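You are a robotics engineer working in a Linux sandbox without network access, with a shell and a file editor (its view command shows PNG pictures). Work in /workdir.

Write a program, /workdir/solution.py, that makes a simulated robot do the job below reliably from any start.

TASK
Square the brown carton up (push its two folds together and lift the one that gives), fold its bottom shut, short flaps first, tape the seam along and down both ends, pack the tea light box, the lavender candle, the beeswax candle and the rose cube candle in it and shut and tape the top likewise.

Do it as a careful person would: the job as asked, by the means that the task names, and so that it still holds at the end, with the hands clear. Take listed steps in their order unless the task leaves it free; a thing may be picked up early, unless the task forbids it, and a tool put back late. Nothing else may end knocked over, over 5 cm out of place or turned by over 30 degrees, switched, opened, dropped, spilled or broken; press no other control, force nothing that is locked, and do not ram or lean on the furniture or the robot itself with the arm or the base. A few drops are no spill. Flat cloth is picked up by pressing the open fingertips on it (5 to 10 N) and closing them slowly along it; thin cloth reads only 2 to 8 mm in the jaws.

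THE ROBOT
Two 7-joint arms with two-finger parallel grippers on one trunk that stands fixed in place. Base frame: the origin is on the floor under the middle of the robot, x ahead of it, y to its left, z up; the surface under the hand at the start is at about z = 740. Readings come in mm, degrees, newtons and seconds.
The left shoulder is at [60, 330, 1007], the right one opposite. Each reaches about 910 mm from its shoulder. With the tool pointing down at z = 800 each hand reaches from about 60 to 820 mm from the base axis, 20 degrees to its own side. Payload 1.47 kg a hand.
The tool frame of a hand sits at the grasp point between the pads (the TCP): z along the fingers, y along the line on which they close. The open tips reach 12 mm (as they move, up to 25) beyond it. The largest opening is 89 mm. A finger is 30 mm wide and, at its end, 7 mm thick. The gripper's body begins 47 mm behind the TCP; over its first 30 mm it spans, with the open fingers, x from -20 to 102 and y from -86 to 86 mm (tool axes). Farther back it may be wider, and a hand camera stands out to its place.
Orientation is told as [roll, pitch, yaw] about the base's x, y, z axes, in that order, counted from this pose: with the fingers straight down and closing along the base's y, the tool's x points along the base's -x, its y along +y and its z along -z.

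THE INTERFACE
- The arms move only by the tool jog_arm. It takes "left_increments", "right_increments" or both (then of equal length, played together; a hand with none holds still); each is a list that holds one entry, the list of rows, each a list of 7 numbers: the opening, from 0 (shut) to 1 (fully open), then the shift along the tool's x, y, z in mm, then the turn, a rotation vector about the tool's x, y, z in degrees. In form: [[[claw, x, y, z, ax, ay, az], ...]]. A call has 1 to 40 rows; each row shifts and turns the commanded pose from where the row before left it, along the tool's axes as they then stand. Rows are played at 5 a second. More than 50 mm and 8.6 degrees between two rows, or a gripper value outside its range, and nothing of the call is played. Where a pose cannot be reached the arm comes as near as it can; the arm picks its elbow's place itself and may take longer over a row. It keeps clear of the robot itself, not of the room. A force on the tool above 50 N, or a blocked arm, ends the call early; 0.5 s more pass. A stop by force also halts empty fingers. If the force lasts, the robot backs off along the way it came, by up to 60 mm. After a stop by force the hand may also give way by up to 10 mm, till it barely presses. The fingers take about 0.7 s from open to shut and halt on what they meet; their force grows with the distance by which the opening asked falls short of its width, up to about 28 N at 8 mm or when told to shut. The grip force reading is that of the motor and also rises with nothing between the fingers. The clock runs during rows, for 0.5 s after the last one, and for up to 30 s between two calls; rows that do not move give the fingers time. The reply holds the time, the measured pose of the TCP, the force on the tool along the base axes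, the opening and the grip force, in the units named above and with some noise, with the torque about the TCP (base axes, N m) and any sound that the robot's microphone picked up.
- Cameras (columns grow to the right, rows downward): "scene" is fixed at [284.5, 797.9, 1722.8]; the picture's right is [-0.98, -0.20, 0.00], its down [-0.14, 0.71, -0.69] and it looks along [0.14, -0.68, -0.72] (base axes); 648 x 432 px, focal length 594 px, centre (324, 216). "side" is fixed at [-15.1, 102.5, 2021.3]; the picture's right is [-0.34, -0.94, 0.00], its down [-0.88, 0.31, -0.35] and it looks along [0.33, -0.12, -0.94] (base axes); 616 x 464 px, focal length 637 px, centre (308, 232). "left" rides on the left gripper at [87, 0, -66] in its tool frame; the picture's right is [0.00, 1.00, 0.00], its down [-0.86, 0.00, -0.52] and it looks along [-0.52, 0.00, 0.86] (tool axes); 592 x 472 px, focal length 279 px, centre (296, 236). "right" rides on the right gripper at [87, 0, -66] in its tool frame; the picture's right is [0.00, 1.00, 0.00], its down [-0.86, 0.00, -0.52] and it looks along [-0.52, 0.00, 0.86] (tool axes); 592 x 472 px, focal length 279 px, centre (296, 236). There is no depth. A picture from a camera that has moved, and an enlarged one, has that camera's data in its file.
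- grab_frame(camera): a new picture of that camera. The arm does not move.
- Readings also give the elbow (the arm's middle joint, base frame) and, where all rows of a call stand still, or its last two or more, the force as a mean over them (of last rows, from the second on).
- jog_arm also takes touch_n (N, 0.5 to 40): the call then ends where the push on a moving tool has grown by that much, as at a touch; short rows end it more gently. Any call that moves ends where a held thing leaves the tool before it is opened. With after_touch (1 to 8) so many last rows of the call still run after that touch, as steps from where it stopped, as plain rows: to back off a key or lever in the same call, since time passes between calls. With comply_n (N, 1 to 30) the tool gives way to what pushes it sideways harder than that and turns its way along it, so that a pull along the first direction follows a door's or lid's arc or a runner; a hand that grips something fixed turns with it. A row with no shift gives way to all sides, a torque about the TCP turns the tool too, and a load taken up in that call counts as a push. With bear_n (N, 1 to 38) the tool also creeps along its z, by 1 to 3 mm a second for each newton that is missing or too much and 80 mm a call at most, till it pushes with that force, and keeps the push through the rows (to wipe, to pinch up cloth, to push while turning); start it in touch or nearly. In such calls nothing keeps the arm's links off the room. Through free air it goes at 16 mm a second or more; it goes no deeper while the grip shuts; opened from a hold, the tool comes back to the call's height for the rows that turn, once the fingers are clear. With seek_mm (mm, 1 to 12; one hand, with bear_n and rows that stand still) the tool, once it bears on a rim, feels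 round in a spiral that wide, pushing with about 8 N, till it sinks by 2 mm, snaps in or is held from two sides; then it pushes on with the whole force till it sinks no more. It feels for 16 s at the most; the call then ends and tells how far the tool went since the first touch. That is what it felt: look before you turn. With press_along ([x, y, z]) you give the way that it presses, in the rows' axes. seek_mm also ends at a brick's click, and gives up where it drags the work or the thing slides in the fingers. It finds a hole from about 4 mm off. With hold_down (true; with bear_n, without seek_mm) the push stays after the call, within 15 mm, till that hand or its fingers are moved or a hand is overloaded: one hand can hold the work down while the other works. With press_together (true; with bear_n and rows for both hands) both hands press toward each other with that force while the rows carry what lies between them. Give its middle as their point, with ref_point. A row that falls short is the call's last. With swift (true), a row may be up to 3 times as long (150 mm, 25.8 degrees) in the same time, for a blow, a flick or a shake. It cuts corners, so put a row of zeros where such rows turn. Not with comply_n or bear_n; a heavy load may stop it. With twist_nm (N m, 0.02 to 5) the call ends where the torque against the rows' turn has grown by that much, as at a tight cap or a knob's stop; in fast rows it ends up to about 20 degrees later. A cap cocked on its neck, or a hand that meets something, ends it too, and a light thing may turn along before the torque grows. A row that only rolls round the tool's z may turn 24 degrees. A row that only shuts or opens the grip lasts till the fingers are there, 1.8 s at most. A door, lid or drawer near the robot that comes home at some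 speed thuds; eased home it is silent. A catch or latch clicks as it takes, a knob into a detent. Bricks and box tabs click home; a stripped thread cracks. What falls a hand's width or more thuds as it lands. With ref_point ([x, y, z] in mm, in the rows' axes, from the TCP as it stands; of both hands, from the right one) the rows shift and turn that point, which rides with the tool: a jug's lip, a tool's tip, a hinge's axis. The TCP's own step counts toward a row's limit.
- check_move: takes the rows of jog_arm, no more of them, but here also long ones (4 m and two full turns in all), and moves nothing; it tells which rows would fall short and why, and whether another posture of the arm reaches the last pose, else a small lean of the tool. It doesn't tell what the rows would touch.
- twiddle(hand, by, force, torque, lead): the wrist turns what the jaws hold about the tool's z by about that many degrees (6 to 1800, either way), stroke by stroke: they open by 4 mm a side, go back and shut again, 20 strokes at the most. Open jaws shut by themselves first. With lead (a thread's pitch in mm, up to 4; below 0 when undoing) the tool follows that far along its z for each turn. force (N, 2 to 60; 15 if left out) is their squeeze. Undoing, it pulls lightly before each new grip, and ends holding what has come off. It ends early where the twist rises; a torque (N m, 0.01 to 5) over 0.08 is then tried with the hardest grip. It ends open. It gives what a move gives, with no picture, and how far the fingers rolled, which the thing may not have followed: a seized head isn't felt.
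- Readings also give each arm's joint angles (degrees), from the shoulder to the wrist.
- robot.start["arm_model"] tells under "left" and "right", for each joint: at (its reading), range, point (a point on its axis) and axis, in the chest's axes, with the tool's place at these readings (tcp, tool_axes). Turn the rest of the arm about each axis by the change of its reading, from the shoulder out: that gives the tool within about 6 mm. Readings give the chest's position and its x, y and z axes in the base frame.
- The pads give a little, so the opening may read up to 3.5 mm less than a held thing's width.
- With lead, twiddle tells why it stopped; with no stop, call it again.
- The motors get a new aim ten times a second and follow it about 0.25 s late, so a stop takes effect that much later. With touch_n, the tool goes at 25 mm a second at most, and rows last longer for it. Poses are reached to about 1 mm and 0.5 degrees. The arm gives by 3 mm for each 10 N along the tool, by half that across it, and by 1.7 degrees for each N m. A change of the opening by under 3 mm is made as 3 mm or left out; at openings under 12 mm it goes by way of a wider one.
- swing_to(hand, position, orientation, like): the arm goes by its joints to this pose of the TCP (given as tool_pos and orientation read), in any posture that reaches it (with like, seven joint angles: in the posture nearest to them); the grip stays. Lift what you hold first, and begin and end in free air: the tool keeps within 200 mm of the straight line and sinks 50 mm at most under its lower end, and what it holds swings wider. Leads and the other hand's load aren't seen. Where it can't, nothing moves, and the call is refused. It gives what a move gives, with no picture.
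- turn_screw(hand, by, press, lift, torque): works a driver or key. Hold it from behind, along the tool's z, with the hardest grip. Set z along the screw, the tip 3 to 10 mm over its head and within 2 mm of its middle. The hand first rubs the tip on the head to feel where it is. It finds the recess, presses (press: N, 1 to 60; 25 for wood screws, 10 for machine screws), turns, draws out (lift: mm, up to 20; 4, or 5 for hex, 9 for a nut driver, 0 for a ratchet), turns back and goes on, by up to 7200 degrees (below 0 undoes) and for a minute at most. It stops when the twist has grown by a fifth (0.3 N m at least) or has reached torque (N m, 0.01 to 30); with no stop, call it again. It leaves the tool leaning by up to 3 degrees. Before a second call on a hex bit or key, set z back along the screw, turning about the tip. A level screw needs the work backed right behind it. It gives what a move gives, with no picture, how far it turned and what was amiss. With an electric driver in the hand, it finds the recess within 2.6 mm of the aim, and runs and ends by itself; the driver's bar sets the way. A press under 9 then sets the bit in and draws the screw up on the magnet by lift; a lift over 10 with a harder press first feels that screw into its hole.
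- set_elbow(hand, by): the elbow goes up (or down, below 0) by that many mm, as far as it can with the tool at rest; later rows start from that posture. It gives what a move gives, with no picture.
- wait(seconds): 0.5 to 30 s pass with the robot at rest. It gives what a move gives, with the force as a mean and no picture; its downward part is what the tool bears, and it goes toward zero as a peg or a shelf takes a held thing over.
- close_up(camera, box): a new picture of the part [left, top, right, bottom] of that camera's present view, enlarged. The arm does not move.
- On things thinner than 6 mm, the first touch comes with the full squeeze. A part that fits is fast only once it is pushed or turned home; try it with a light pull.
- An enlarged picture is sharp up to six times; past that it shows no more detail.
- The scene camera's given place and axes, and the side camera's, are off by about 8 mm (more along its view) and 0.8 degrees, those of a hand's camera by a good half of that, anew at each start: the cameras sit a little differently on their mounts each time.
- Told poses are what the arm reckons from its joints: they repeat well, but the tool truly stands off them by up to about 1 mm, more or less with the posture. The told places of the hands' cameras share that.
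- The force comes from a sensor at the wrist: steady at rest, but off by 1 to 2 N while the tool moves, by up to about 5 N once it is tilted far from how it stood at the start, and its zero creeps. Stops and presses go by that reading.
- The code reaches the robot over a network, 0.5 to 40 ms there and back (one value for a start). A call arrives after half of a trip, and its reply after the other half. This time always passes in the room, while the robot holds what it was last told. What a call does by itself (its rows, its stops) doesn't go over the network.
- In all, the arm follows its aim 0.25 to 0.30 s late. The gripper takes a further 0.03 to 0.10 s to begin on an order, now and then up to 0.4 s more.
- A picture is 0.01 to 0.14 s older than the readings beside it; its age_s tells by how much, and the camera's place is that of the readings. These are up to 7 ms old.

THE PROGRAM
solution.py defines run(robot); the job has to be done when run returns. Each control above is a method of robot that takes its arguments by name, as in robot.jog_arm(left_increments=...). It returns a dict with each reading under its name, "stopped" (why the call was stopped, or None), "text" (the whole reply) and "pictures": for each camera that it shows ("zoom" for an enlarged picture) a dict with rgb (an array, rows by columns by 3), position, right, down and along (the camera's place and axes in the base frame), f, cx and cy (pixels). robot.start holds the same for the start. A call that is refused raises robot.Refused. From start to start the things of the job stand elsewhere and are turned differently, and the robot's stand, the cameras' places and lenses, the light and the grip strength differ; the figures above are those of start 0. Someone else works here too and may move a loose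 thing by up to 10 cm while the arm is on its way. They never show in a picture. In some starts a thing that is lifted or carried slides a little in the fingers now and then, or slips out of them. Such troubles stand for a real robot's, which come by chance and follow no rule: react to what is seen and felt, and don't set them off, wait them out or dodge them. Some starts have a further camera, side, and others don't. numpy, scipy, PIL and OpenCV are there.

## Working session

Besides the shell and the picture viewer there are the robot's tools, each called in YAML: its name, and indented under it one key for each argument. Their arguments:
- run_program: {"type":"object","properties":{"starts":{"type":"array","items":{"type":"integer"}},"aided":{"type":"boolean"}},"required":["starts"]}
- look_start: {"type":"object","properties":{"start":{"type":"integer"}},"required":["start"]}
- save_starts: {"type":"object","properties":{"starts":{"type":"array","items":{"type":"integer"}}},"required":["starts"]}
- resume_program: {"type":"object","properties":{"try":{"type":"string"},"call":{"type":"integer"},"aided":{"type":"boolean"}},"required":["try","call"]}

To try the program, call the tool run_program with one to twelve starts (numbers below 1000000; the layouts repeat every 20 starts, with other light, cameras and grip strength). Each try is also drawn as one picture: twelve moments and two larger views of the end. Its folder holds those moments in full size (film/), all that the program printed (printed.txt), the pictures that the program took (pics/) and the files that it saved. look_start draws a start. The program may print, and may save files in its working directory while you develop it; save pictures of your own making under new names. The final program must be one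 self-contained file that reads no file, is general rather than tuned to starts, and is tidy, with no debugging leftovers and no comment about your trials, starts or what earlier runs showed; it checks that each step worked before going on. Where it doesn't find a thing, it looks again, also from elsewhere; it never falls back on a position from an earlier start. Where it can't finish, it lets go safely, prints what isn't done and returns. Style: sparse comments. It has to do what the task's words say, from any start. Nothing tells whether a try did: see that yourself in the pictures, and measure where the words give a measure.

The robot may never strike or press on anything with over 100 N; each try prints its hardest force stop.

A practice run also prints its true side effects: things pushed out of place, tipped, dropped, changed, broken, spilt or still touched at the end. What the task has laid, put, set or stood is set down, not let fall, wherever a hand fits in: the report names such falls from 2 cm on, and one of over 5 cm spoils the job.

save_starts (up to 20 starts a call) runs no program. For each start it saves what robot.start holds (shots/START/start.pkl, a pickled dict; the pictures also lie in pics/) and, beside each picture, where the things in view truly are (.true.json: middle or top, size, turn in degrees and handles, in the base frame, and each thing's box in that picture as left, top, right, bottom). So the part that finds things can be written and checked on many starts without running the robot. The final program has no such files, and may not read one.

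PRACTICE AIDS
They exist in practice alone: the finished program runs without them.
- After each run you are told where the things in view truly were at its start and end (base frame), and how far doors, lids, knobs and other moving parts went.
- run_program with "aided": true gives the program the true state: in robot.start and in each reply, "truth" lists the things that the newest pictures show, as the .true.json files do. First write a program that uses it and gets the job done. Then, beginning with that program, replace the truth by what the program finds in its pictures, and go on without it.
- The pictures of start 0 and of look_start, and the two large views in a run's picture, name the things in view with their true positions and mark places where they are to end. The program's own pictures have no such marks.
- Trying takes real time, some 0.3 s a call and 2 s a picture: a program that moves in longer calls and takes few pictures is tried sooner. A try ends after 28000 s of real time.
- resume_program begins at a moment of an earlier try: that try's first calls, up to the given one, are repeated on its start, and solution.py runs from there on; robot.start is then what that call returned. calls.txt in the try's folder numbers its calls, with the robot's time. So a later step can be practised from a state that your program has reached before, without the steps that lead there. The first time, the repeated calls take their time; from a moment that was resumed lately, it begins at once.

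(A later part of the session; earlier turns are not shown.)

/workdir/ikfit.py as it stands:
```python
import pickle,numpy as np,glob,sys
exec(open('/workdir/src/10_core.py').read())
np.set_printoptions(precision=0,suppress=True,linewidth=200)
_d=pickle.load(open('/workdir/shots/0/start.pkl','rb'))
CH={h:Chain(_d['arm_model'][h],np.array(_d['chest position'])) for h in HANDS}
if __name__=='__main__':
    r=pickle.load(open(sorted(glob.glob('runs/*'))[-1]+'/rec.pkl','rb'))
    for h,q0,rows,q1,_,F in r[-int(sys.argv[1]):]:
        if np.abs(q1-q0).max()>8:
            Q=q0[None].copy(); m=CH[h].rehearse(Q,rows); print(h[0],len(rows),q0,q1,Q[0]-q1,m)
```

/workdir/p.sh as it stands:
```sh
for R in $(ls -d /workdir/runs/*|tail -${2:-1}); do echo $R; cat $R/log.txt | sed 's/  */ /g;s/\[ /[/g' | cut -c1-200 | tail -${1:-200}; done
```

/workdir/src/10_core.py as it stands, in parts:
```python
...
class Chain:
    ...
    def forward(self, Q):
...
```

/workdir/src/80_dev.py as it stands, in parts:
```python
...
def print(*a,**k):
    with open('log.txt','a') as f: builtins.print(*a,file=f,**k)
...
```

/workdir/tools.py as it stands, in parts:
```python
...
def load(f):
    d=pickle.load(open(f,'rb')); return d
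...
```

```bash
cd /workdir && cat src/30_job.py
```

```text
# ---------------------------------------------------------------- the job

class Job:
    def __init__(self, body, eyes):
        self.body, self.eyes = body, eyes
        self.things = eyes.things

    def floor(self, p, R):
        """Lowest safe height of a travelling TCP."""
        balls, radii = hand_balls(SPAN)[:, :3] @ R.T, hand_balls(SPAN)[:, 3] + 13
        carton = self.things["carton"]
        heights = carton.size[2] - 8 * np.maximum(carton.gap(p + balls) - radii - 10, 0)
        return TABLE + np.max(np.maximum(heights, 60) + radii + 15 - balls[:, 2])

    def laden(self, p, R):
        return self.floor(p, R) + 25

    def move(self, *paths, **options):
        stopped = self.body.play(*paths, **options)
        if stopped:
            raise Trouble(stopped)

    def push(self, *paths):
        stopped = self.body.push(*paths)
        if stopped:
            raise Trouble(stopped)

    def travel(self, hand, p, R, opening=None):
        return self.body.path(hand).over(p, R, opening, self.floor)

    def both(self, *stages, speed=60.0):
        """Move both hands in step through stages, each a function of the hand."""
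        paths = [self.body.path(hand) for hand in HANDS]
        for stage in stages:
            goals = [stage(hand) for hand in HANDS]
            rows = max(path.count(*goal[:2], speed) for path, goal in zip(paths, goals))
            for path, goal in zip(paths, goals):
                path.to(*goal, speed=speed, rows=rows)
        self.push(*[path.rest(2) for path in paths])

    def tour(self, hand, *poses):
        """A path from home through these poses and back."""
        path = self.travel(hand, *poses[0])
        for pose in poses[1:]:
            path.to(*pose)
        return path.over(*HOME[hand], floor=self.floor)

    def gather(self, *stages):
        """Ready both arms for these stages and bring them to the first one."""
        self.park(*HANDS)
        for hand in HANDS:
            self.body.limber(self.tour(hand, *[stage(hand) for stage in stages]))
        self.push(*[self.travel(hand, *stages[0](hand)).rest(2) for hand in HANDS])
        self.body.tare(*HANDS)

    def park(self, *hands):
        away = [hand for hand in hands if np.linalg.norm(self.body.aim[hand][0] - HOME[hand][0]) > 5]
        if away:
            self.push(*[self.travel(hand, *HOME[hand]).rest(1) for hand in away])

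    def feel_table(self, hand):
        """Lower the fingertips onto the table; returns the height that it reads for them."""
        body = self.body
        start = body.aim[hand][0]
        if not body.play(body.path(hand).by(-Z * 14, speed=5), touch_n=2.0):
            raise Trouble("the table is not felt")
        p, R = body.pose(hand)
        low = p[2] - against(np.zeros(3), Z, R, body.opening(hand))[0][2]
        self.push(body.path(hand).to(start, speed=30).rest(1))
        body.tare(hand)
        return low

    # ------------------------------------------------------------ squaring

    def square(self, key=0.0):
        body, flat = self.body, self.things["carton"]
        u = flat.u
        fold = flat.p - u * (LONG + SHORT)

        def slide(angle):
            return u * np.interp(angle, [30, 80], [0, 65])

        def stop(angle):
            tilt = np.clip(angle - 48, 5, 50)
            R = leaning(flat.v, -u, tilt)
            point = fold + slide(angle) - u * CARD * sin(angle) + Z * (1.2 + 14 * sin(tilt))
            return point - 7 * (u * cos(tilt) + Z * sin(tilt)) - R[:, 2] * tip(0), R, 0.0

        def lifter(angle):
            R = leaning(u, u, 6)
            hinge = fold + slide(angle) + u * 2 * LONG + Z * (CARD + 0.6)
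            return hinge + 2 * SHORT * (u * cos(angle) + Z * sin(angle)) - R @ vec(-15, 0, tip(60)), R, 60.0

        marks = {"left": stop, "right": lifter}

        def beside(gap, rise):
            def stage(hand):
                p, R, opening = marks[hand](2)
                return p - u * SIDE[hand] * gap + Z * rise[hand], R, opening
            return stage

        self.gather(beside(7, {"left": 70, "right": 70}), *[lambda hand, a=a: marks[hand](a) for a in (2, 50, 97)])
        self.both(beside(7, {"left": 5, "right": 1}))
        body.tare(*HANDS)
        rise = {hand: self.feel_table(hand) - TABLE for hand in HANDS}
        rise["right"] += key
        self.both(beside(7, rise), beside(-4, rise), speed=15)
        note(body, f"folds {rise}")

        def lag(hand, angle):
            return body.pose(hand)[0] - marks[hand](angle)[0]

        if abs((lag("right", 2) - lag("left", 2)) @ u) > 5:
            raise Trouble("the folds are not felt")
        fold = fold + u * (lag("left", 2) @ u)

        def swing(start, end, force, hands=HANDS):
            """Lead the lifted fold round its hinge, keeping a thrust along the rising wall."""
            along = u * cos(start) + Z * sin(start)
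            extra = (force - body.force("right") @ along) * np.interp(start, [20, 80], [0.55, 0.35])
            extra = {"left": u * extra * cos(start), "right": -along * extra}
            paths = [body.path(hand) for hand in hands]
            for path in paths:
                ahead = path.p - marks[path.hand](start)[0]
                ahead = turn(flat.v, start - end) @ ahead if path.hand == "right" else ahead * max(cos(end), 0.2) / max(cos(start), 0.2), ahead
                for f in np.linspace(0.2, 1, 5):
                    p, R, _ = marks[path.hand](start + f * (end - start))
                    path.row(p + f * (ahead[0] + extra[path.hand]) + (1 - f) * ahead[1], R)
            self.push(*[path.rest(2) for path in paths])
            note(body, f"sq {end:.0f} Fr={body.force('right') @ (u * cos(end) + Z * sin(end)):.1f} du={(lag('right', end) - lag('left', end)) @ u:.1f} dz={lag('right', end)[2]:.1f}")

        for step in ((2, 2, 22), (2, 8, 22), (8, 14, 18), (14, 22, 13), (22, 30, 10)):
            swing(*step)
        for angle in range(30, 70, 10):
            swing(angle, angle + 10, 10)
        for step in ((70, 80, 12), (80, 90, 12), (90, 97, 12), (97, 97, 12)):
            swing(*step)
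        self.push(body.path("left").by(-u * 12, speed=10).by(-u * 110 + Z * 90))
        note(body, "left away")
        for step in ((97, 104, 9), (104, 111, 7), (111, 118, 5), (118, 125, 4), (125, 133, 4)):
            swing(*step, ["right"])
        last = 133
        body.wait(10)
        path = body.path("right")
        ahead = path.p - lifter(last)[0]
        for back in range(1, 44, 1):
            path.row(lifter(last - back)[0] + ahead + Z * back / 10)
        self.push(path.by(Z * 50))
        note(body, "squared")
        self.things["carton"] = Thing("lying", fold + slide(90) + u * (LONG - 15), flat.yaw)

    # ------------------------------------------------------------ handling the box with both hands

    def handle(self, goal, heights, pitches):
        """Take the box between its end walls, turn it about its length and set it down at the goal."""
        body, box = self.body, self.things["carton"]
        opening = 60.0

        def hold(f, height, gap):
            u = level(box.yaw + f * (goal.yaw - box.yaw))
            middle = box.p + f * (goal.p - box.p) + Z * height
            pitch = turn(u, pitches[0] + f * (pitches[1] - pitches[0]))

            def stage(hand):
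                out, tilt = -u * SIDE[hand], 22
                point = middle + out * (LONG + CARD + gap) - pitch @ Z * 15 * sin(tilt)
                return against(point, out, pitch @ leaning(out, out, tilt), opening)
            return stage

        top = 150.0 if pitches[0] != pitches[1] else heights[0] + 70
        steps = int(max(abs(pitches[1] - pitches[0]) / 5, abs(goal.yaw - box.yaw) / 4, 2))

        def carry(gap):
            return [hold(f, top, gap) for f in np.linspace(0, 1, steps + 1)] + [hold(1, heights[1] + 12, gap)]

        self.gather(hold(0, heights[0] + 20, 30), hold(0, heights[0], 0), *carry(0), hold(1, heights[1] + 20, 30))
        self.both(hold(0, heights[0], 18), speed=100)
        gap = -1.5
        for _ in range(4):
            self.both(hold(0, heights[0], gap), speed=25)
            squeeze = (body.force("right") - body.force("left")) @ box.u / 2
            note(body, f"squeeze {gap:.1f} {squeeze:.1f}")
            if squeeze > 5:
                break
            gap -= min(2.5, 0.45 * (7 - squeeze))
        else:
            raise Trouble("the carton is not felt between the hands")
        self.both(*carry(gap), speed=80)
        note(body, "turned")
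        self.both(hold(1, heights[1] - 0.5, gap), speed=20)
        note(body, "down")
        self.both(hold(1, heights[1], 3), speed=10)
        self.both(hold(1, heights[1], 18), hold(1, heights[1] + 20, 30))
        self.things["carton"] = goal
        note(body, "free")

    # ------------------------------------------------------------ flaps

    def fold_short(self, rim):
        box = self.things["carton"]

        def press(angle, gap=0.0):
            def stage(hand):
                out = -box.u * SIDE[hand]
                normal = out * cos(angle) + Z * sin(angle)
                lever = np.interp(angle, [0, 30, 68, 100], [50, 42, 38, 44])
                point = box.p + out * LONG + Z * (rim - 4) + lever * (Z * cos(angle) - out * sin(angle))
                return against(point + normal * (CARD + gap), normal, leaning(out, out, 22), 0.0)
            return stage

        self.gather(press(0, 28), press(135))
        self.both(*[press(a) for a in (0, 5, 10, 15)], speed=25)
        note(self.body, "short 15")
        self.both(*[press(a) for a in range(20, 156, 5)])
        note(self.body, "short 155")
        self.body.wait(12)
        self.both(*[press(a) for a in range(150, 60, -6)], press(60, 30))
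        note(self.body, "short free")

    def at_long_flaps(self, rim, across, above, facing):
        """Stage with a fingertip's corner on either side of the box, placed from the flap's hinge."""
        box = self.things["carton"]

        def stage(hand):
            out, aside = box.v * SIDE[hand], -box.u * SIDE[hand]
            R = leaning(aside, unit(2.5 * aside + out), 43)
            corner = vec(15, 7 * facing * np.sign(out @ R[:, 1]), tip(0))
            return box.p + out * (SHORT + across) + Z * (rim + above) - R @ corner, R, 0.0
        return stage

    def spread_long(self, rim):
        def press(angle, gap=0.0):
            lever = np.interp(angle, [0, 60], [52, 46])
            return self.at_long_flaps(rim, lever * sin(angle) - gap * cos(angle), lever * cos(angle) + gap * sin(angle), 1)

        above = self.at_long_flaps(rim, -22, 85, 1)
        self.gather(above, press(0, 22), press(128))
        self.both(press(0, 22))
        self.both(*[press(a) for a in (0, 5, 10, 15)], speed=25)
        note(self.body, "spread 15")
        self.both(*[press(a) for a in range(20, 81, 6)])
        note(self.body, "spread 80")
        self.both(*[press(a) for a in range(86, 129, 6)])
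        note(self.body, "spread 128")
        self.body.wait(8)
        self.both(*[press(a) for a in range(120, 30, -10)], press(35, 30))
        note(self.body, "spread free")
        self.things["carton"].size[1] = 250

    def fold_long(self, rim, start=0):
        def press(angle, gap=0.0):
            if angle < 0:
                return self.at_long_flaps(rim, CARD + gap - FLAP * sin(angle), FLAP * cos(angle) - 18, -1)
            lever, off = np.interp(angle, [0, 70], [47, 43]), CARD + gap
            return self.at_long_flaps(rim, off * cos(angle) - lever * sin(angle), lever * cos(angle) + off * sin(angle), -1)

        self.gather(press(start, 25), press(85))
        self.both(*[press(a) for a in range(start, 16, 5)], speed=25)
        note(self.body, "long 15")
        self.both(*[press(a) for a in range(20, 51, 5)])
        note(self.body, "long 50")
        self.both(*[press(a) for a in range(55, 86, 5)])
        note(self.body, "long 85")
        self.body.wait(8)
        self.both(*[press(a) for a in range(80, 10, -10)], press(20, 30))
        note(self.body, "long free")
        self.things["carton"].size[1:] = 137, rim + 52

    def bear(self, hand, direction, force, give):
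        """Creep along a direction until the hand presses with that force."""
        body = self.body
        for _ in range(6):
            missing = force + body.force(hand) @ direction
            if abs(missing) < 0.12 * force:
                return
            self.push(body.path(hand).by(direction * np.clip(missing * give, -5, 5), speed=12).rest(2))
        raise Trouble("the carton does not bear the hand")

    def beside_seam(self, height):
        box = self.things["carton"]
        R = tool_axes(box.u * 0.58 - box.v * 0.5 - Z * 0.64, box.u)
        corner = vec(*(np.sign(-R[2, :2]) * (15, 7)), tip(0))
        return box.at(-70, 58, height) - R @ corner, R, 0.0

    def hold_shut(self, rim):
        body, box = self.body, self.things["carton"]
        R = leaning(box.u, -box.u, 30)

        def press(angle, gap=0.0):
            opening = min(SPAN, 2 * (SHORT - 48 * sin(angle) + CARD * cos(angle)))
            return against(box.p - box.u * 50 + Z * (rim + 48 * cos(angle) + CARD * sin(angle) + gap), Z, R, opening)

        self.park("left")
        body.limber(self.tour("left", press(30, 30), press(90), self.beside_seam(rim)))
        self.push(self.travel("left", *press(30, 30)).rest(2))
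        body.tare("left")
        path = body.path("left")
        for angle in range(30, 91, 4):
            path.to(*press(angle), speed=50)
        self.push(path.by(-Z * 3).rest(2))
        self.bear("left", -Z, 22, 0.35)
        note(body, "held")

    # ------------------------------------------------------------ taping

    def gun_pose(self, top, along, rise, lean):
        """Pose of the right hand that puts the roller at a place on the seam's plane."""
        box = self.things["carton"]
        nose = box.u * sin(lean) - Z * cos(lean)
        axes = np.column_stack([nose, np.cross(-box.v, nose), -box.v])
        at, R = self.gun_grip
        return box.at(-along, 0, top + rise) + axes @ (at - ROLLER), axes @ R, 0.0

    def gun_room(self, postures):
        """How near the carried gun comes to the carton, the table and the robot in these postures."""
        p, R, joints, _ = self.body.chain["right"].forward(postures)
        balls = p[:, None] + (GUN_BALLS[:, :3] - GUN_GRIP[0]) @ GUN_GRIP[1] @ R.transpose(0, 2, 1)
        arm = np.concatenate([np.linspace(joints[:, i], joints[:, k], 6, axis=1) for i, k in ((1, 3), (3, 5))], 1)
        box = self.things["carton"]
        gaps = [np.linalg.norm(balls[:, :, None] - arm[:, None], axis=3).min(2) - 65,
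                np.maximum(balls[..., 0] - 170, balls[..., 2] - 1100),
                np.maximum(box.gap(balls), balls[..., 2] - TABLE - box.size[2]),
                balls[..., 2] - TABLE - np.interp(balls[..., 0], [640, 780], [70, 270])]
        return np.min(gaps - GUN_BALLS[:, 3])

    def fetch_gun(self, top):
        """Take the gun up and turn it nose down beside the box; returns the way that it came."""
        body, gun, chain = self.body, self.things["gun"], self.body.chain["right"]
        axes = turn(Z, gun.yaw)
        self.gun_grip = GUN_GRIP
        p, R = gun.p + axes @ (GUN_GRIP[0] + GUN_ORIGIN), axes @ GUN_GRIP[1]
        way = [p + Z * 70, vec(np.clip(p[0], 540, 620), min(p[1], -420), TABLE + 370)]
        self.park(*HANDS)
        body.limber(self.tour("right", (p + Z * 80, R), (p, R), *[(q, R) for q in way]))
        self.push(self.travel("right", p + Z * 80, R, 50).to(p, speed=60).rest(2))
        body.tare("right")
        self.move(body.path("right").rest(5, 0))
        note(body, f"gripped {body.opening('right')}")
        self.move(body.path("right").by(Z * 20, speed=25).to(way[0], speed=80).to(way[1], speed=120).rest(2))
        aloft = body.joints("right")

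        path = Path("right", *self.gun_pose(top, *TAPING[0]))
        starts = chain.postures(path.p, path.R)
        for mark in TAPING:
            path.to(*self.gun_pose(top, *mark))
        play = chain.rehearse(starts.copy(), path.rows)
        room = np.array([self.gun_room(np.linspace(aloft, q, 20)) for q in starts])
        best = np.argmax(np.minimum(play, room + 10) - np.abs(starts - aloft).max(1) / 20)
        note(body, f"glide {aloft} {starts[best]} {play[best]:.0f} {room[best]:.0f} of {play.max():.0f}", False)
        if min(play[best], room[best]) < 0:
            raise Trouble("the gun cannot be brought to the carton")
        body.glide("right", starts[best])
        note(body, f"upright {body.opening('right')}")
        return aloft, [(q, R) for q in [p] + way]

    def roll(self, top, *marks, speed=35.0):
        path = self.body.path("right")
        for mark in marks:
            path.to(*self.gun_pose(top, *mark), speed=speed)
        self.move(path.rest(2))
        tell(self, top, marks[-1])

    def press_roller(self, top, mark, toward, force, give):
        """Lead the roller on from a mark until it presses with that force; returns the mark reached."""
        mark, direction = vec(*mark), -self.things["carton"].u * toward[0] + Z * toward[1]
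        for _ in range(8):
            self.roll(top, mark, speed=20)
            missing = force + self.body.force("right") @ direction
            if abs(missing) < 0.12 * force:
                return mark
            mark[:2] += vec(*toward) * np.clip(missing * give, -5, 5)
        raise Trouble("the roller does not meet the carton")

    def return_gun(self, aloft, way):
        body = self.body
        body.glide("right", aloft)
        p, R = way[0]
        path = body.path("right").to(*way[2]).to(*way[1], speed=120).to(p + Z * 22, speed=80).to(p + Z, speed=15)
        self.move(path.rest(2))
        note(body, "gun down")
        self.push(body.path("right").rest(2, 28).rest(3, 50).by(-R[:, 2] * 30, speed=40).by(Z * 60).rest(1))

    def tape(self, rim):
        body, box, top = self.body, self.things["carton"], rim + CARD / 2
        way = self.fetch_gun(top)
        T=turn(Y,-3.9); self.gun_grip=(T@(GUN_GRIP[0]-vec(2.5,0,3.7)),T@GUN_GRIP[1]); print(gun_true(body)); snap(body,'right','hub')
        self.hold_shut(rim)
        self.roll(top, (-132, -TAIL, -10), speed=90)
        body.tare("right")
        wall = self.press_roller(top, (-106, -TAIL, -10), (1, 0), 6.5, 1.3)[0]
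        self.roll(top, (wall, -10, -10))
        self.roll(top, (wall - 2, 0, -10), (wall - 2, 12, -10), (wall, 17, -10), (wall + 10, 17, -10), speed=20)
        rise = self.press_roller(top, (wall + 14, 10, -10), (0, -1), 8, 0.35)[1]
        self.roll(top, (-35, rise, 0))
        rise = self.press_roller(top, (-35, rise, 0), (0, -1), 8, 0.35)[1]

        self.push(body.path("left").by(Z * 15, speed=20).by(Z * 15).to(*self.beside_seam(top + 25)).by(-Z * 15).rest(2))
        body.tare("left")
        self.push(body.path("left").by(-Z * 13, speed=20).rest(2))
        self.bear("left", -Z, 22, 0.45)

        self.roll(top, (40, rise, 20))
        self.roll(top, (40, rise + 8, 20), *[(40, rise + 8, lean) for lean in range(24, 53, 4)], speed=70)
        body.tare("right")
        rise = self.press_roller(top, (40, rise, 52), (0, -1), 8, 0.6)[1]
        self.roll(top, (90, rise, 52))
        self.roll(top, (103, rise, 52), (107, rise - 4, 52), (107, -10, 52), speed=20)
        wall = self.press_roller(top, (102, -12, 52), (-1, 0), 6.5, 1.2)[0]
        self.roll(top, (wall, -TAIL, 52))
        for lean in range(43, 30, -3):
            self.roll(top, (wall, -TAIL, lean))
            if "snap" in body.last.get("heard", ""):
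                break
        else:
            raise Trouble("the tape is not cut")
        self.roll(top, (128, -TAIL, 45))
        self.roll(top, (128, 40, 48), speed=90)
        self.push(body.path("left").by(Z * 12, speed=15).by(Z * 15 + box.v * 10))
        self.roll(top, (40, 40, 48), (40, 40, 20), (-35, 50, 0), TAPING[0], speed=140)
        box.size[2] = top
        self.park("left")
        self.return_gun(*way)

    # ------------------------------------------------------------ packing

    def room(self, p, R, opening, but):
        """How near the hand comes to the things on the table."""
        balls = hand_balls(opening)
        return min((thing.distance(p + balls[:, :3] @ R.T) - balls[:, 3]).min()
                   for name, thing in self.things.items() if name != but)

    def holding(self, good, yaw, tilt):
        R = leaning(level(yaw), -level(yaw), tilt)
        return good.at(0, 0, good.size[2] - 10) - R[:, 2] * (tip(good.size[1]) - 8), R

    def pack(self, name):
        body, box, good = self.body, self.things["carton"], self.things[name]
        along, across, roll = SLOTS[name]
        tilt, width = 10 + across / 3, good.size[1]
        slot = Thing(name, box.at(along, across), box.yaw + 90)
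        edge, rolled = slot.p + box.u * np.sign(roll) * width / 2, turn(box.v, roll)
        p, R = self.holding(slot, slot.yaw, tilt)
        put, R = edge + rolled @ (p - edge) + Z * CARD * (2 if roll else 1), rolled @ R
        entry = put + box.u * np.sign(roll) * 10
        high = vec(*entry[:2], TABLE + 245)
        grasps = [self.holding(good, good.yaw + spin, tilt) for spin in range(0, 360, {"tea": 180, "rose": 90}.get(name, 30))]
        rooms = [min(self.room(*grasp, width + 18, name), 15) for grasp in grasps]
        grasps = [grasp for grasp, room in zip(grasps, rooms) if room > max(rooms) - 5]
        hand = "left"
        self.park(*HANDS)
        tours = [self.travel(hand, p + Z * 70, axes).to(p).by(Z * 80).over(high, R, floor=self.laden).to(put).to(high)
                 .over(*HOME[hand], floor=self.floor) for p, axes in grasps]
        p, axes = grasps[body.limber(*tours)]
        self.push(self.travel(hand, p + Z * 70, axes, width + 18).to(p + Z * 25).to(p, speed=50).rest(2))
        self.move(body.path(hand).rest(4, width - 4))
        note(body, f"gripped {name} {body.opening(hand)} {body.last[hand + '_gripper_force']}")
        self.move(body.path(hand).by(Z * 15, speed=40).by(Z * 65, speed=120).over(high, R, floor=self.laden, speed=160).rest(1))
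        body.tare(hand)
        self.move(body.path(hand).to(entry + Z * 60, speed=100).to(entry + Z * 10, speed=50).to(put + Z * 6, speed=30).rest(2))
        note(body, f"in {name} {body.opening(hand)}")
        print(body.play(body.path(hand).by(-Z * 11, speed=7), touch_n=1.5), body.pose(hand)[0] - put)
        self.push(body.path(hand).rest(4, width + 9).by(-R[:, 2] * 25, speed=30).rest(1))
        note(body, f"put {name}")
        self.push(body.path(hand).by(Z * 140, speed=110))
```

```bash
cd /workdir && sh p.sh 80 && ls runs/046_start4 runs/046_start4/film && tail -75 runs/046_start4/calls.txt | cut -c1-100 | awk 'NR%3==0'
```

```text
/workdir/runs/046_start4
 limber left [30] [6. -14. -5. 121. -1. 72. 1.]
 limber right [30] [0. -13. 0. 120. -0. 73. 0.]
 618 short 15: lF[-0.8 4.1 0.6] J7:41 rF[0.5 -3.6 0.2] J4:65 C[552, -96, 792] y-70 t90 Bt=-78 Ft=-73 Lt=14 Rt=14 
 624 short 155: lF[1.3 -1.5 3. ] J7:36 rF[0.1 1.9 2.9] J4:58 C[552, -96, 792] y-70 t90 Bt=-78 Lt=145 Rt=145 
 641 short free: lF[-0.2 0.3 0.2] J7:38 rF[0.1 0.3 0.2] J4:64 C[552, -96, 792] y-70 t90 Bt=-78 Ft=-73 
{'tea': ([-65.0, 10.0, 25.0], -1, 0), 'lavender': ([9.0, 31.0, 26.0], -1, 4), 'beeswax': ([2.0, -30.0, 21.0], -29, 0), 'rose': ([62.0, -24.0, 25.0], -1, 0)}
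 limber left [30] [1. -13. -0. 120. -0. 73. 0.]
 limber right [2] [-89. -49. 63. 117. 43. 91. -37.]
 670 long 15: lF[1.5 1.2 0.7] J7:62 rF[-1.4 -0.8 -0.1] J4:37 C[553, -97, 792] y-71 t90 Bt=11 Ft=14 Rt=88 
 672 long 50: lF[1.7 0.6 3.1] J7:64 rF[-1.2 -1.2 3.1] J4:40 C[553, -97, 792] y-71 t90 Bt=46 Ft=47 Rt=88 
 674 long 85: lF[-0.2 2.3 5.5] J7:68 rF[0.4 -0.4 6.3] J4:41 C[553, -97, 792] y-71 t90 Bt=82 Ft=81 
 686 long free: lF[-0.5 0.3 0.1] J7:61 rF[-0.2 -0.4 0.1] J4:33 C[553, -97, 792] y-71 t90 Bt=29 Ft=32 Rt=88 
 limber right [28] [-92. -53. 63. 117. 46. 94. -39.]
 700 gripped 22.0: lF[2.1 -1.7 2.6] J4:60 rF[0.3 0.3 2.8] J4:38 C[553, -97, 792] y-71 t90 Bt=29 Rt=88 
 glide [-91.1 -47.3 54.8 120.6 57.3 69. -45.1] [76.4 -73.3 -63.8 137.1 -78.7 36.2 -146.4] 26 20 of 26
 717 upright 22.0: lF[2.1 -1.9 2.6] J4:60 rF[0. 0. 0.] J7:28 C[553, -97, 792] y-71 t90 Bt=29 Ft=32 Rt=88 
[95.5 16.2 -3.9] [array([3.1, -1.3, 5.3])]
 limber left [29] [48. -19. -42. 120. -13. 74. 11.]
 735 held: lF[-4.1 3.9 20.9] J4:57 rF[-0.1 0.1 -0.2] J7:28 
 739 [-132. -57. -10.] at -131.4 -56.4 v0.9 F 0.0 -0.2 o22.0 : lF[-4. 3.8 20.7] J4:57 rF[-0.1 0. -0.2] J4:38 
 742 [-106. -57. -10.] at -112.7 -57.3 v0.3 F -4.7 0.3 o22.0 rip: lF[-4.3 3.7 21. ] J4:57 rF[1.4 -4.5 0.3] J4:36 
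 743 [-103.7 -57. -10. ] at -112.4 -58.1 v0.8 F -5.8 0.5 o22.4 : lF[-4.3 3.9 21.2] J4:57 rF[2. -5.4 0.5] J4:36 
 746 [-103.7 -10. -10. ] at -111.6 -11.2 v-0.0 F -4.7 -0.5 o22.4 snap, rip: lF[-4.2 4. 21. ] J4:57 rF[1.4 -4.5 -0.5] J4:36 
 749 [-93.7 17. -10. ] at -93.0 17.2 v0.4 F -0.1 -0.2 o22.0 rip: lF[-3.8 3.6 21. ] J4:57 rF[0. -0.1 -0.2] J4:37 
 750 [-89.7 10. -10. ] at -88.8 12.0 v0.0 F -0.7 3.8 o22.0 : lF[-4. 3.5 21. ] J4:57 rF[0.5 -0.6 3.8] J4:36 
 752 [-89.7 8.5 -10. ] at -88.0 11.3 v-1.0 F -0.4 6.1 o22.0 : lF[-3.5 3.5 20.7] J4:57 rF[0.9 -0.1 6.1] J4:36 
 753 [-89.7 7.9 -10. ] at -88.2 11.3 v-0.2 F -0.7 6.9 o22.0 : lF[-3.8 3.4 20.8] J4:57 rF[0.4 -0.6 6.9] J4:36 
 754 [-89.7 7.5 -10. ] at -88.2 11.2 v-0.5 F -1.0 8.3 o22.0 : lF[-3.7 3.5 20.8] J4:57 rF[0.9 -0.7 8.3] J4:36 
 758 [-35. 7.5 0. ] at -33.7 11.1 v0.2 F -1.2 8.8 o22.0 rip, rip: lF[-3.9 3.2 20.6] J4:57 rF[0.3 -1.2 8.8] J4:34 
 759 [-35. 7.5 0. ] at -33.7 11.1 v0.2 F -1.3 8.7 o22.0 : lF[-3.6 3.3 20.6] J4:57 rF[0.4 -1.2 8.7] J4:34 
 777 [40. 7.5 20. ] at 41.4 12.5 v0.8 F -0.4 3.7 o22.0 rip, rip, rip: lF[-4.6 4.3 20.4] J4:74 rF[-0.2 -0.5 3.7] J4:40 
 STOP fell short
TROUBLE Trouble('fell short') [('run', 925), ('test', 951), ('tape', 784), ('roll', 741), ('move', 402)]
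 782.4 END: l [531. -28.6 867.8] F[-4.2 4.3 20.3] o0.0 | r [433.2 41.5 1007.3] F[0.1 -0.2 -0.1] o22.0 | 
runs/046_start4:
calls.txt
d01_shut_side.pkl
d01_shut_side.png
d02_hub_right.pkl
d02_hub_right.png
film
film.png
log.txt
pics
printed.txt
rec.pkl
solution.py

runs/046_start4/film:
00_491s.png
01_518s.png
02_546s.png
03_546s.png
04_576s.png
05_606s.png
06_641s.png
07_683s.png
08_720s.png
09_720s.png
10_759s.png
11_782s.png
264 606.3 s close_up
267 614.0 s jog_arm
270 624.4 s jog_arm
273 646.0 s jog_arm
276 650.6 s swing_to
279 659.4 s wait
282 672.0 s jog_arm
285 685.9 s jog_arm
288 692.8 s swing_to
291 698.6 s wait
294 707.2 s swing_to
297 711.0 s wait
300 715.8 s swing_to
303 718.8 s swing_to
306 724.8 s wait
309 733.0 s jog_arm
312 738.9 s jog_arm
315 743.4 s jog_arm
318 750.5 s jog_arm
321 753.9 s jog_arm
324 761.1 s jog_arm
327 765.5 s wait
330 770.3 s jog_arm
333 779.4 s jog_arm
336 782.4 s wait
```

View /workdir/start0/pics/000_scene.png

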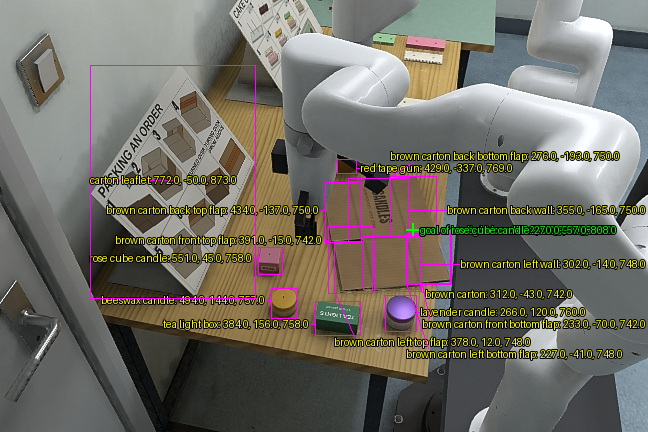

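View /workdir/runs/046_start4/film.png

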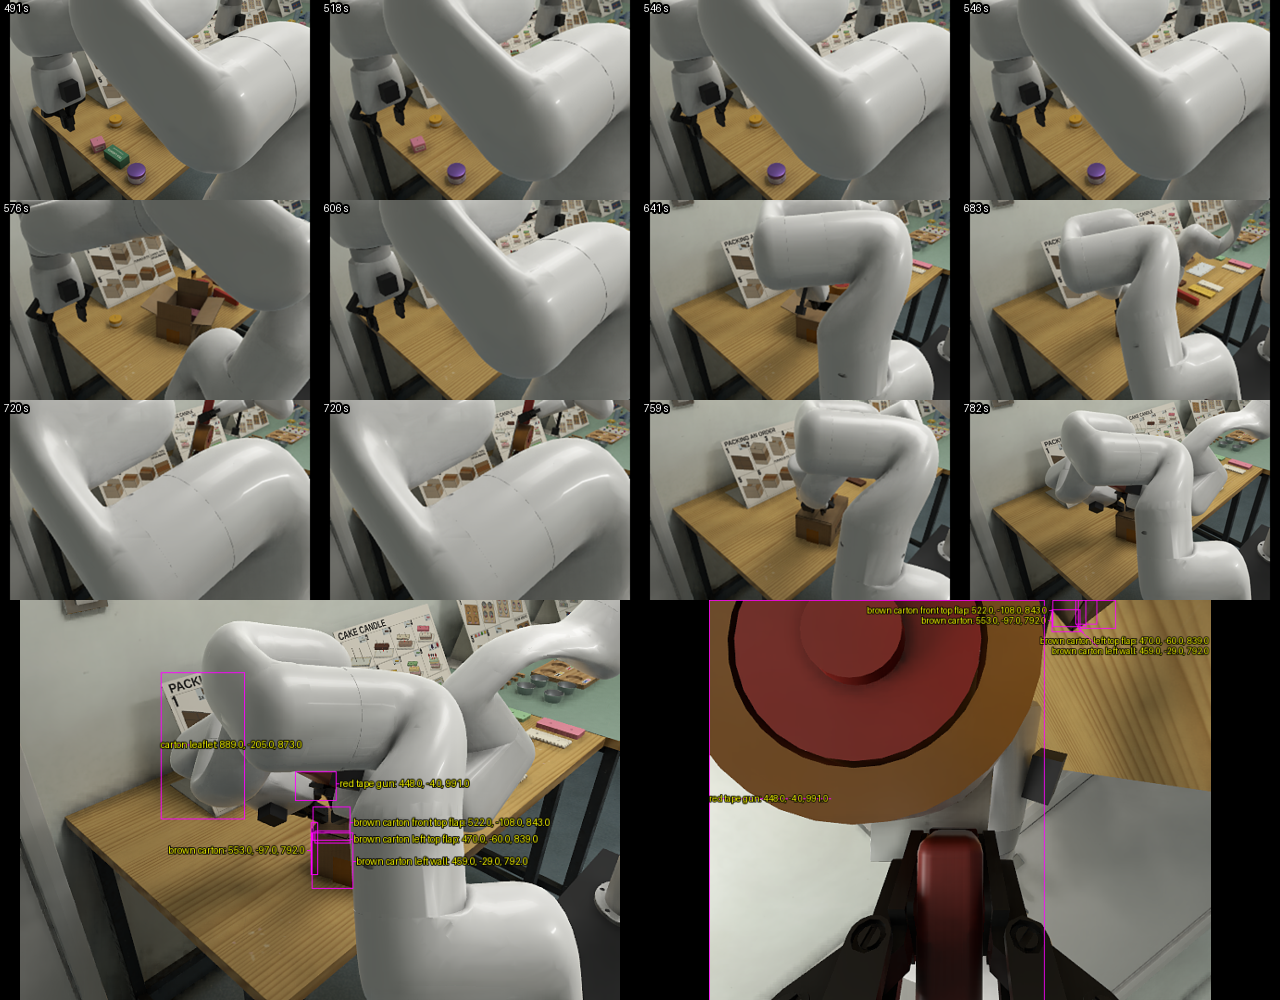

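```bash
cd /workdir && cat runs/046_start4/printed.txt | tail -20; sed -n 305,336p runs/046_start4/calls.txt | tr '\n' ';'; python3 ikfit.py 046 | tail -5
```

```text
305 723.8 s jog_arm;306 724.8 s wait;307 729.9 s jog_arm;308 731.5 s jog_arm;309 733.0 s jog_arm;310 734.2 s jog_arm;311 735.3 s jog_arm;312 738.9 s jog_arm;313 739.9 s wait;314 742.2 s jog_arm;315 743.4 s jog_arm;316 745.8 s jog_arm;317 748.9 s jog_arm;318 750.5 s jog_arm;319 751.6 s jog_arm;320 752.8 s jog_arm;321 753.9 s jog_arm;322 757.5 s jog_arm;323 758.6 s jog_arm;324 761.1 s jog_arm;325 762.1 s wait;326 764.5 s jog_arm;327 765.5 s wait;328 767.2 s jog_arm;329 768.8 s jog_arm;330 770.3 s jog_arm;331 771.5 s jog_arm;332 776.6 s jog_arm;333 779.4 s jog_arm;334 780.4 s wait;335 781.4 s wait;336 782.4 s wait;r 9 [  79.  -70.  -83.  145. -109.   27. -126.] [  77.  -67.  -76.  144.  -96.   28. -132.] [ 0. -1. -0.  0.  1.  0. -0.] [27.]
r 15 [  78.  -68.  -72.  145.  -92.   30. -131.] [  83.  -57.  -61.  147.  -99.   37. -115.] [ 0. -1. -0.  0. -1.  0. -0.] [30.]
l 9 [ 65.  14. -27. 122.  55.  32. -73.] [ 41.  32. -25. 100.  68.  74. -74.] [ 1.  0. -2. -0.  1.  1. -0.] [30.]
r 23 [  83.  -57.  -61.  147.  -99.   37. -114.] [  99.  -32.  -47.  142.  -94.   54. -103.] [ 0. -0. -0.  1. -1. -0.  1.] [30.]
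r 11 [  99.  -32.  -47.  142.  -94.   54. -103.] [ 106.    2.  -41.  128.  -83.   64. -110.] [ 3.  1. -3.  1. -1. -0.  1.] [30.]
```

```bash
cd /workdir && cat ikfit.py | head -40; cat reach.py | head -60; python3 - <<'E'
import pickle,numpy as np
np.set_printoptions(precision=0,suppress=True,linewidth=200)
m=pickle.load(open('shots/0/start.pkl','rb'))['arm_model']
for k,v in m['left'].items(): print(k,np.array(v).round(2).tolist())
E
```

```text
import pickle,numpy as np,glob,sys
exec(open('/workdir/src/10_core.py').read())
np.set_printoptions(precision=0,suppress=True,linewidth=200)
_d=pickle.load(open('/workdir/shots/0/start.pkl','rb'))
CH={h:Chain(_d['arm_model'][h],np.array(_d['chest position'])) for h in HANDS}
if __name__=='__main__':
    r=pickle.load(open(sorted(glob.glob('runs/*'))[-1]+'/rec.pkl','rb'))
    for h,q0,rows,q1,_,F in r[-int(sys.argv[1]):]:
        if np.abs(q1-q0).max()>8:
            Q=q0[None].copy(); m=CH[h].rehearse(Q,rows); print(h[0],len(rows),q0,q1,Q[0]-q1,m)
"""offline: play of each step from HOME"""
import glob,pickle,sys
from multiprocessing import Pool
exec(''.join(open(f).read() for f in sorted(glob.glob('/workdir/src/[1-7]*.py'))))
np.set_printoptions(precision=0,suppress=True,linewidth=200)
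D=pickle.load(open('/workdir/shots/0/start.pkl','rb'))
def note(*a,**k): pass
class Done(Exception): pass
class Fake: start=D
class B(Body):
    def limber(s,*paths):
        o=[s.ease(p) for p in paths]; i=int(np.argmax([x[0] for x in o])); s.got.append(o[i][0]); s.q.append(o[i][1][0]); return i
    def play(s,*a,**k): raise Done
    def joints(s,h): return vec(0,-13,0,120,0,73,0)
b=B(Fake,D['arm_model'])
class E: things={}
j=Job(b,E)
def step(kind,W,f,*a):
    b.got=[];b.q=[]; b.aim=dict(HOME); j.things['carton']=Thing(kind,*W)
    try: f(*a)
    except Done: pass
    return '/'.join('%d'%g for g in b.got)
def job(a):
    x,y,d=a; W=((x,y),heading(vec(x-60,y-330))+d)
    o=[f'{x} {y} {W[1]:.0f}:']
    for p in (70,60,50): o.append('up%d '%p+step('lying',W,j.handle,Thing('standing',*W),(68.5,116),(p,p-90)))
    for rim in (166.7,105):
        o.append('| s '+step('standing',W,j.fold_short,rim)+' l '+step('standing',W,j.fold_long,rim)+' h '+step('standing',W,j.hold_shut,rim)+' g')
        for g in ((429,-337,9),(557,-381,-5),(480,-500,0)):
            j.things['gun']=Thing('gun',g[:2],g[2]); o.append(step('standing',W,j.fetch_gun,rim+3.5))
    return ' '.join(o)
if __name__=='__main__':
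    with Pool() as P:
        for r in P.map(job,[(x,y,d) for x,y in ((450,-70),(450,-140),(450,-210),(500,-70),(500,-140),(500,-210),(540,-180)) for d in (0,-8)]): print(r)
at [38.41, -17.88, -14.19, 115.73, -4.39, 81.57, -154.56]
range [[-175.0, 175.0], [-116.0, 118.0], [-175.0, 175.0], [-3.0, 181.0], [-175.0, 175.0], [-95.0, 178.0], [-175.0, 175.0]]
point [[60.0, 330.0, 0.0], [60.0, 330.0, 0.0], [-10.5, 385.9, 278.8], [35.4, 365.9, 294.5], [353.9, 220.4, 321.3], [353.9, 220.4, 321.3], [422.7, 187.7, 224.4]]
axis [[0.0, 0.0, -1.0], [0.62, 0.78, 0.0], [0.24, -0.19, -0.95], [0.42, 0.9, -0.08], [-0.89, 0.43, 0.14], [0.43, 0.9, 0.0], [-0.0, 0.0, 1.0]]Traceback (most recent call last):
  File "<stdin>", line 4, in <module>
numpy._core._exceptions._UFuncOutputCastingError: Cannot cast ufunc 'multiply' output from dtype('float64') to dtype('bool') with casting rule 'same_kind'
```

```bash
cd /workdir && cat > armgap.py <<'E'
import sys,glob,pickle
from ikfit import *
def links(h,q):
    p,R,pts,_=CH[h].forward(np.array(q,float)[None]); pts=pts[0]
    return {'upper':(pts[1],pts[2]),'elb':(pts[2],pts[3]),'fore':(pts[3],pts[5]),'wr':(pts[5],pts[6]),'hand':(pts[6],p[0]-R[0][:,2]*60)}
def gap(ql,qr):
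    o=[]
    for a,A in links('left',ql).items():
        for b,B in links('right',qr).items():
            o.append((int(np.linalg.norm(np.linspace(*A,15)[:,None]-np.linspace(*B,15),axis=2).min()),a,b))
    return sorted(o)[:3]
if __name__=='__main__':
  for n in sys.argv[1:]:
    r=pickle.load(open(glob.glob(f'runs/{n}*')[0]+'/rec.pkl','rb')); q={}; o=[]
    for h,q0,rows,q1,_,F in r:
        q[h]=q1
        if len(q)==2: o.append(gap(q['left'],q['right']))
    if o: print(n,'min',min(o),'last',o[-1])
E
python3 armgap.py 040 041 042 043 044 046
```

```text
040 min [(147, 'fore', 'hand'), (169, 'fore', 'wr'), (182, 'wr', 'hand')] last [(186, 'fore', 'hand'), (203, 'fore', 'wr'), (203, 'wr', 'hand')]
042 min [(148, 'fore', 'hand'), (169, 'fore', 'wr'), (183, 'wr', 'hand')] last [(188, 'fore', 'hand'), (192, 'wr', 'hand'), (194, 'hand', 'hand')]
043 min [(116, 'fore', 'hand'), (139, 'fore', 'wr'), (180, 'wr', 'hand')] last [(659, 'fore', 'fore'), (659, 'fore', 'wr'), (659, 'hand', 'hand')]
044 min [(147, 'hand', 'hand'), (211, 'hand', 'wr'), (211, 'wr', 'hand')] last [(659, 'elb', 'elb'), (659, 'elb', 'fore'), (659, 'elb', 'upper')]
046 min [(134, 'hand', 'hand'), (201, 'hand', 'wr'), (201, 'wr', 'hand')] last [(154, 'fore', 'hand'), (167, 'fore', 'wr'), (181, 'wr', 'hand')]
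```

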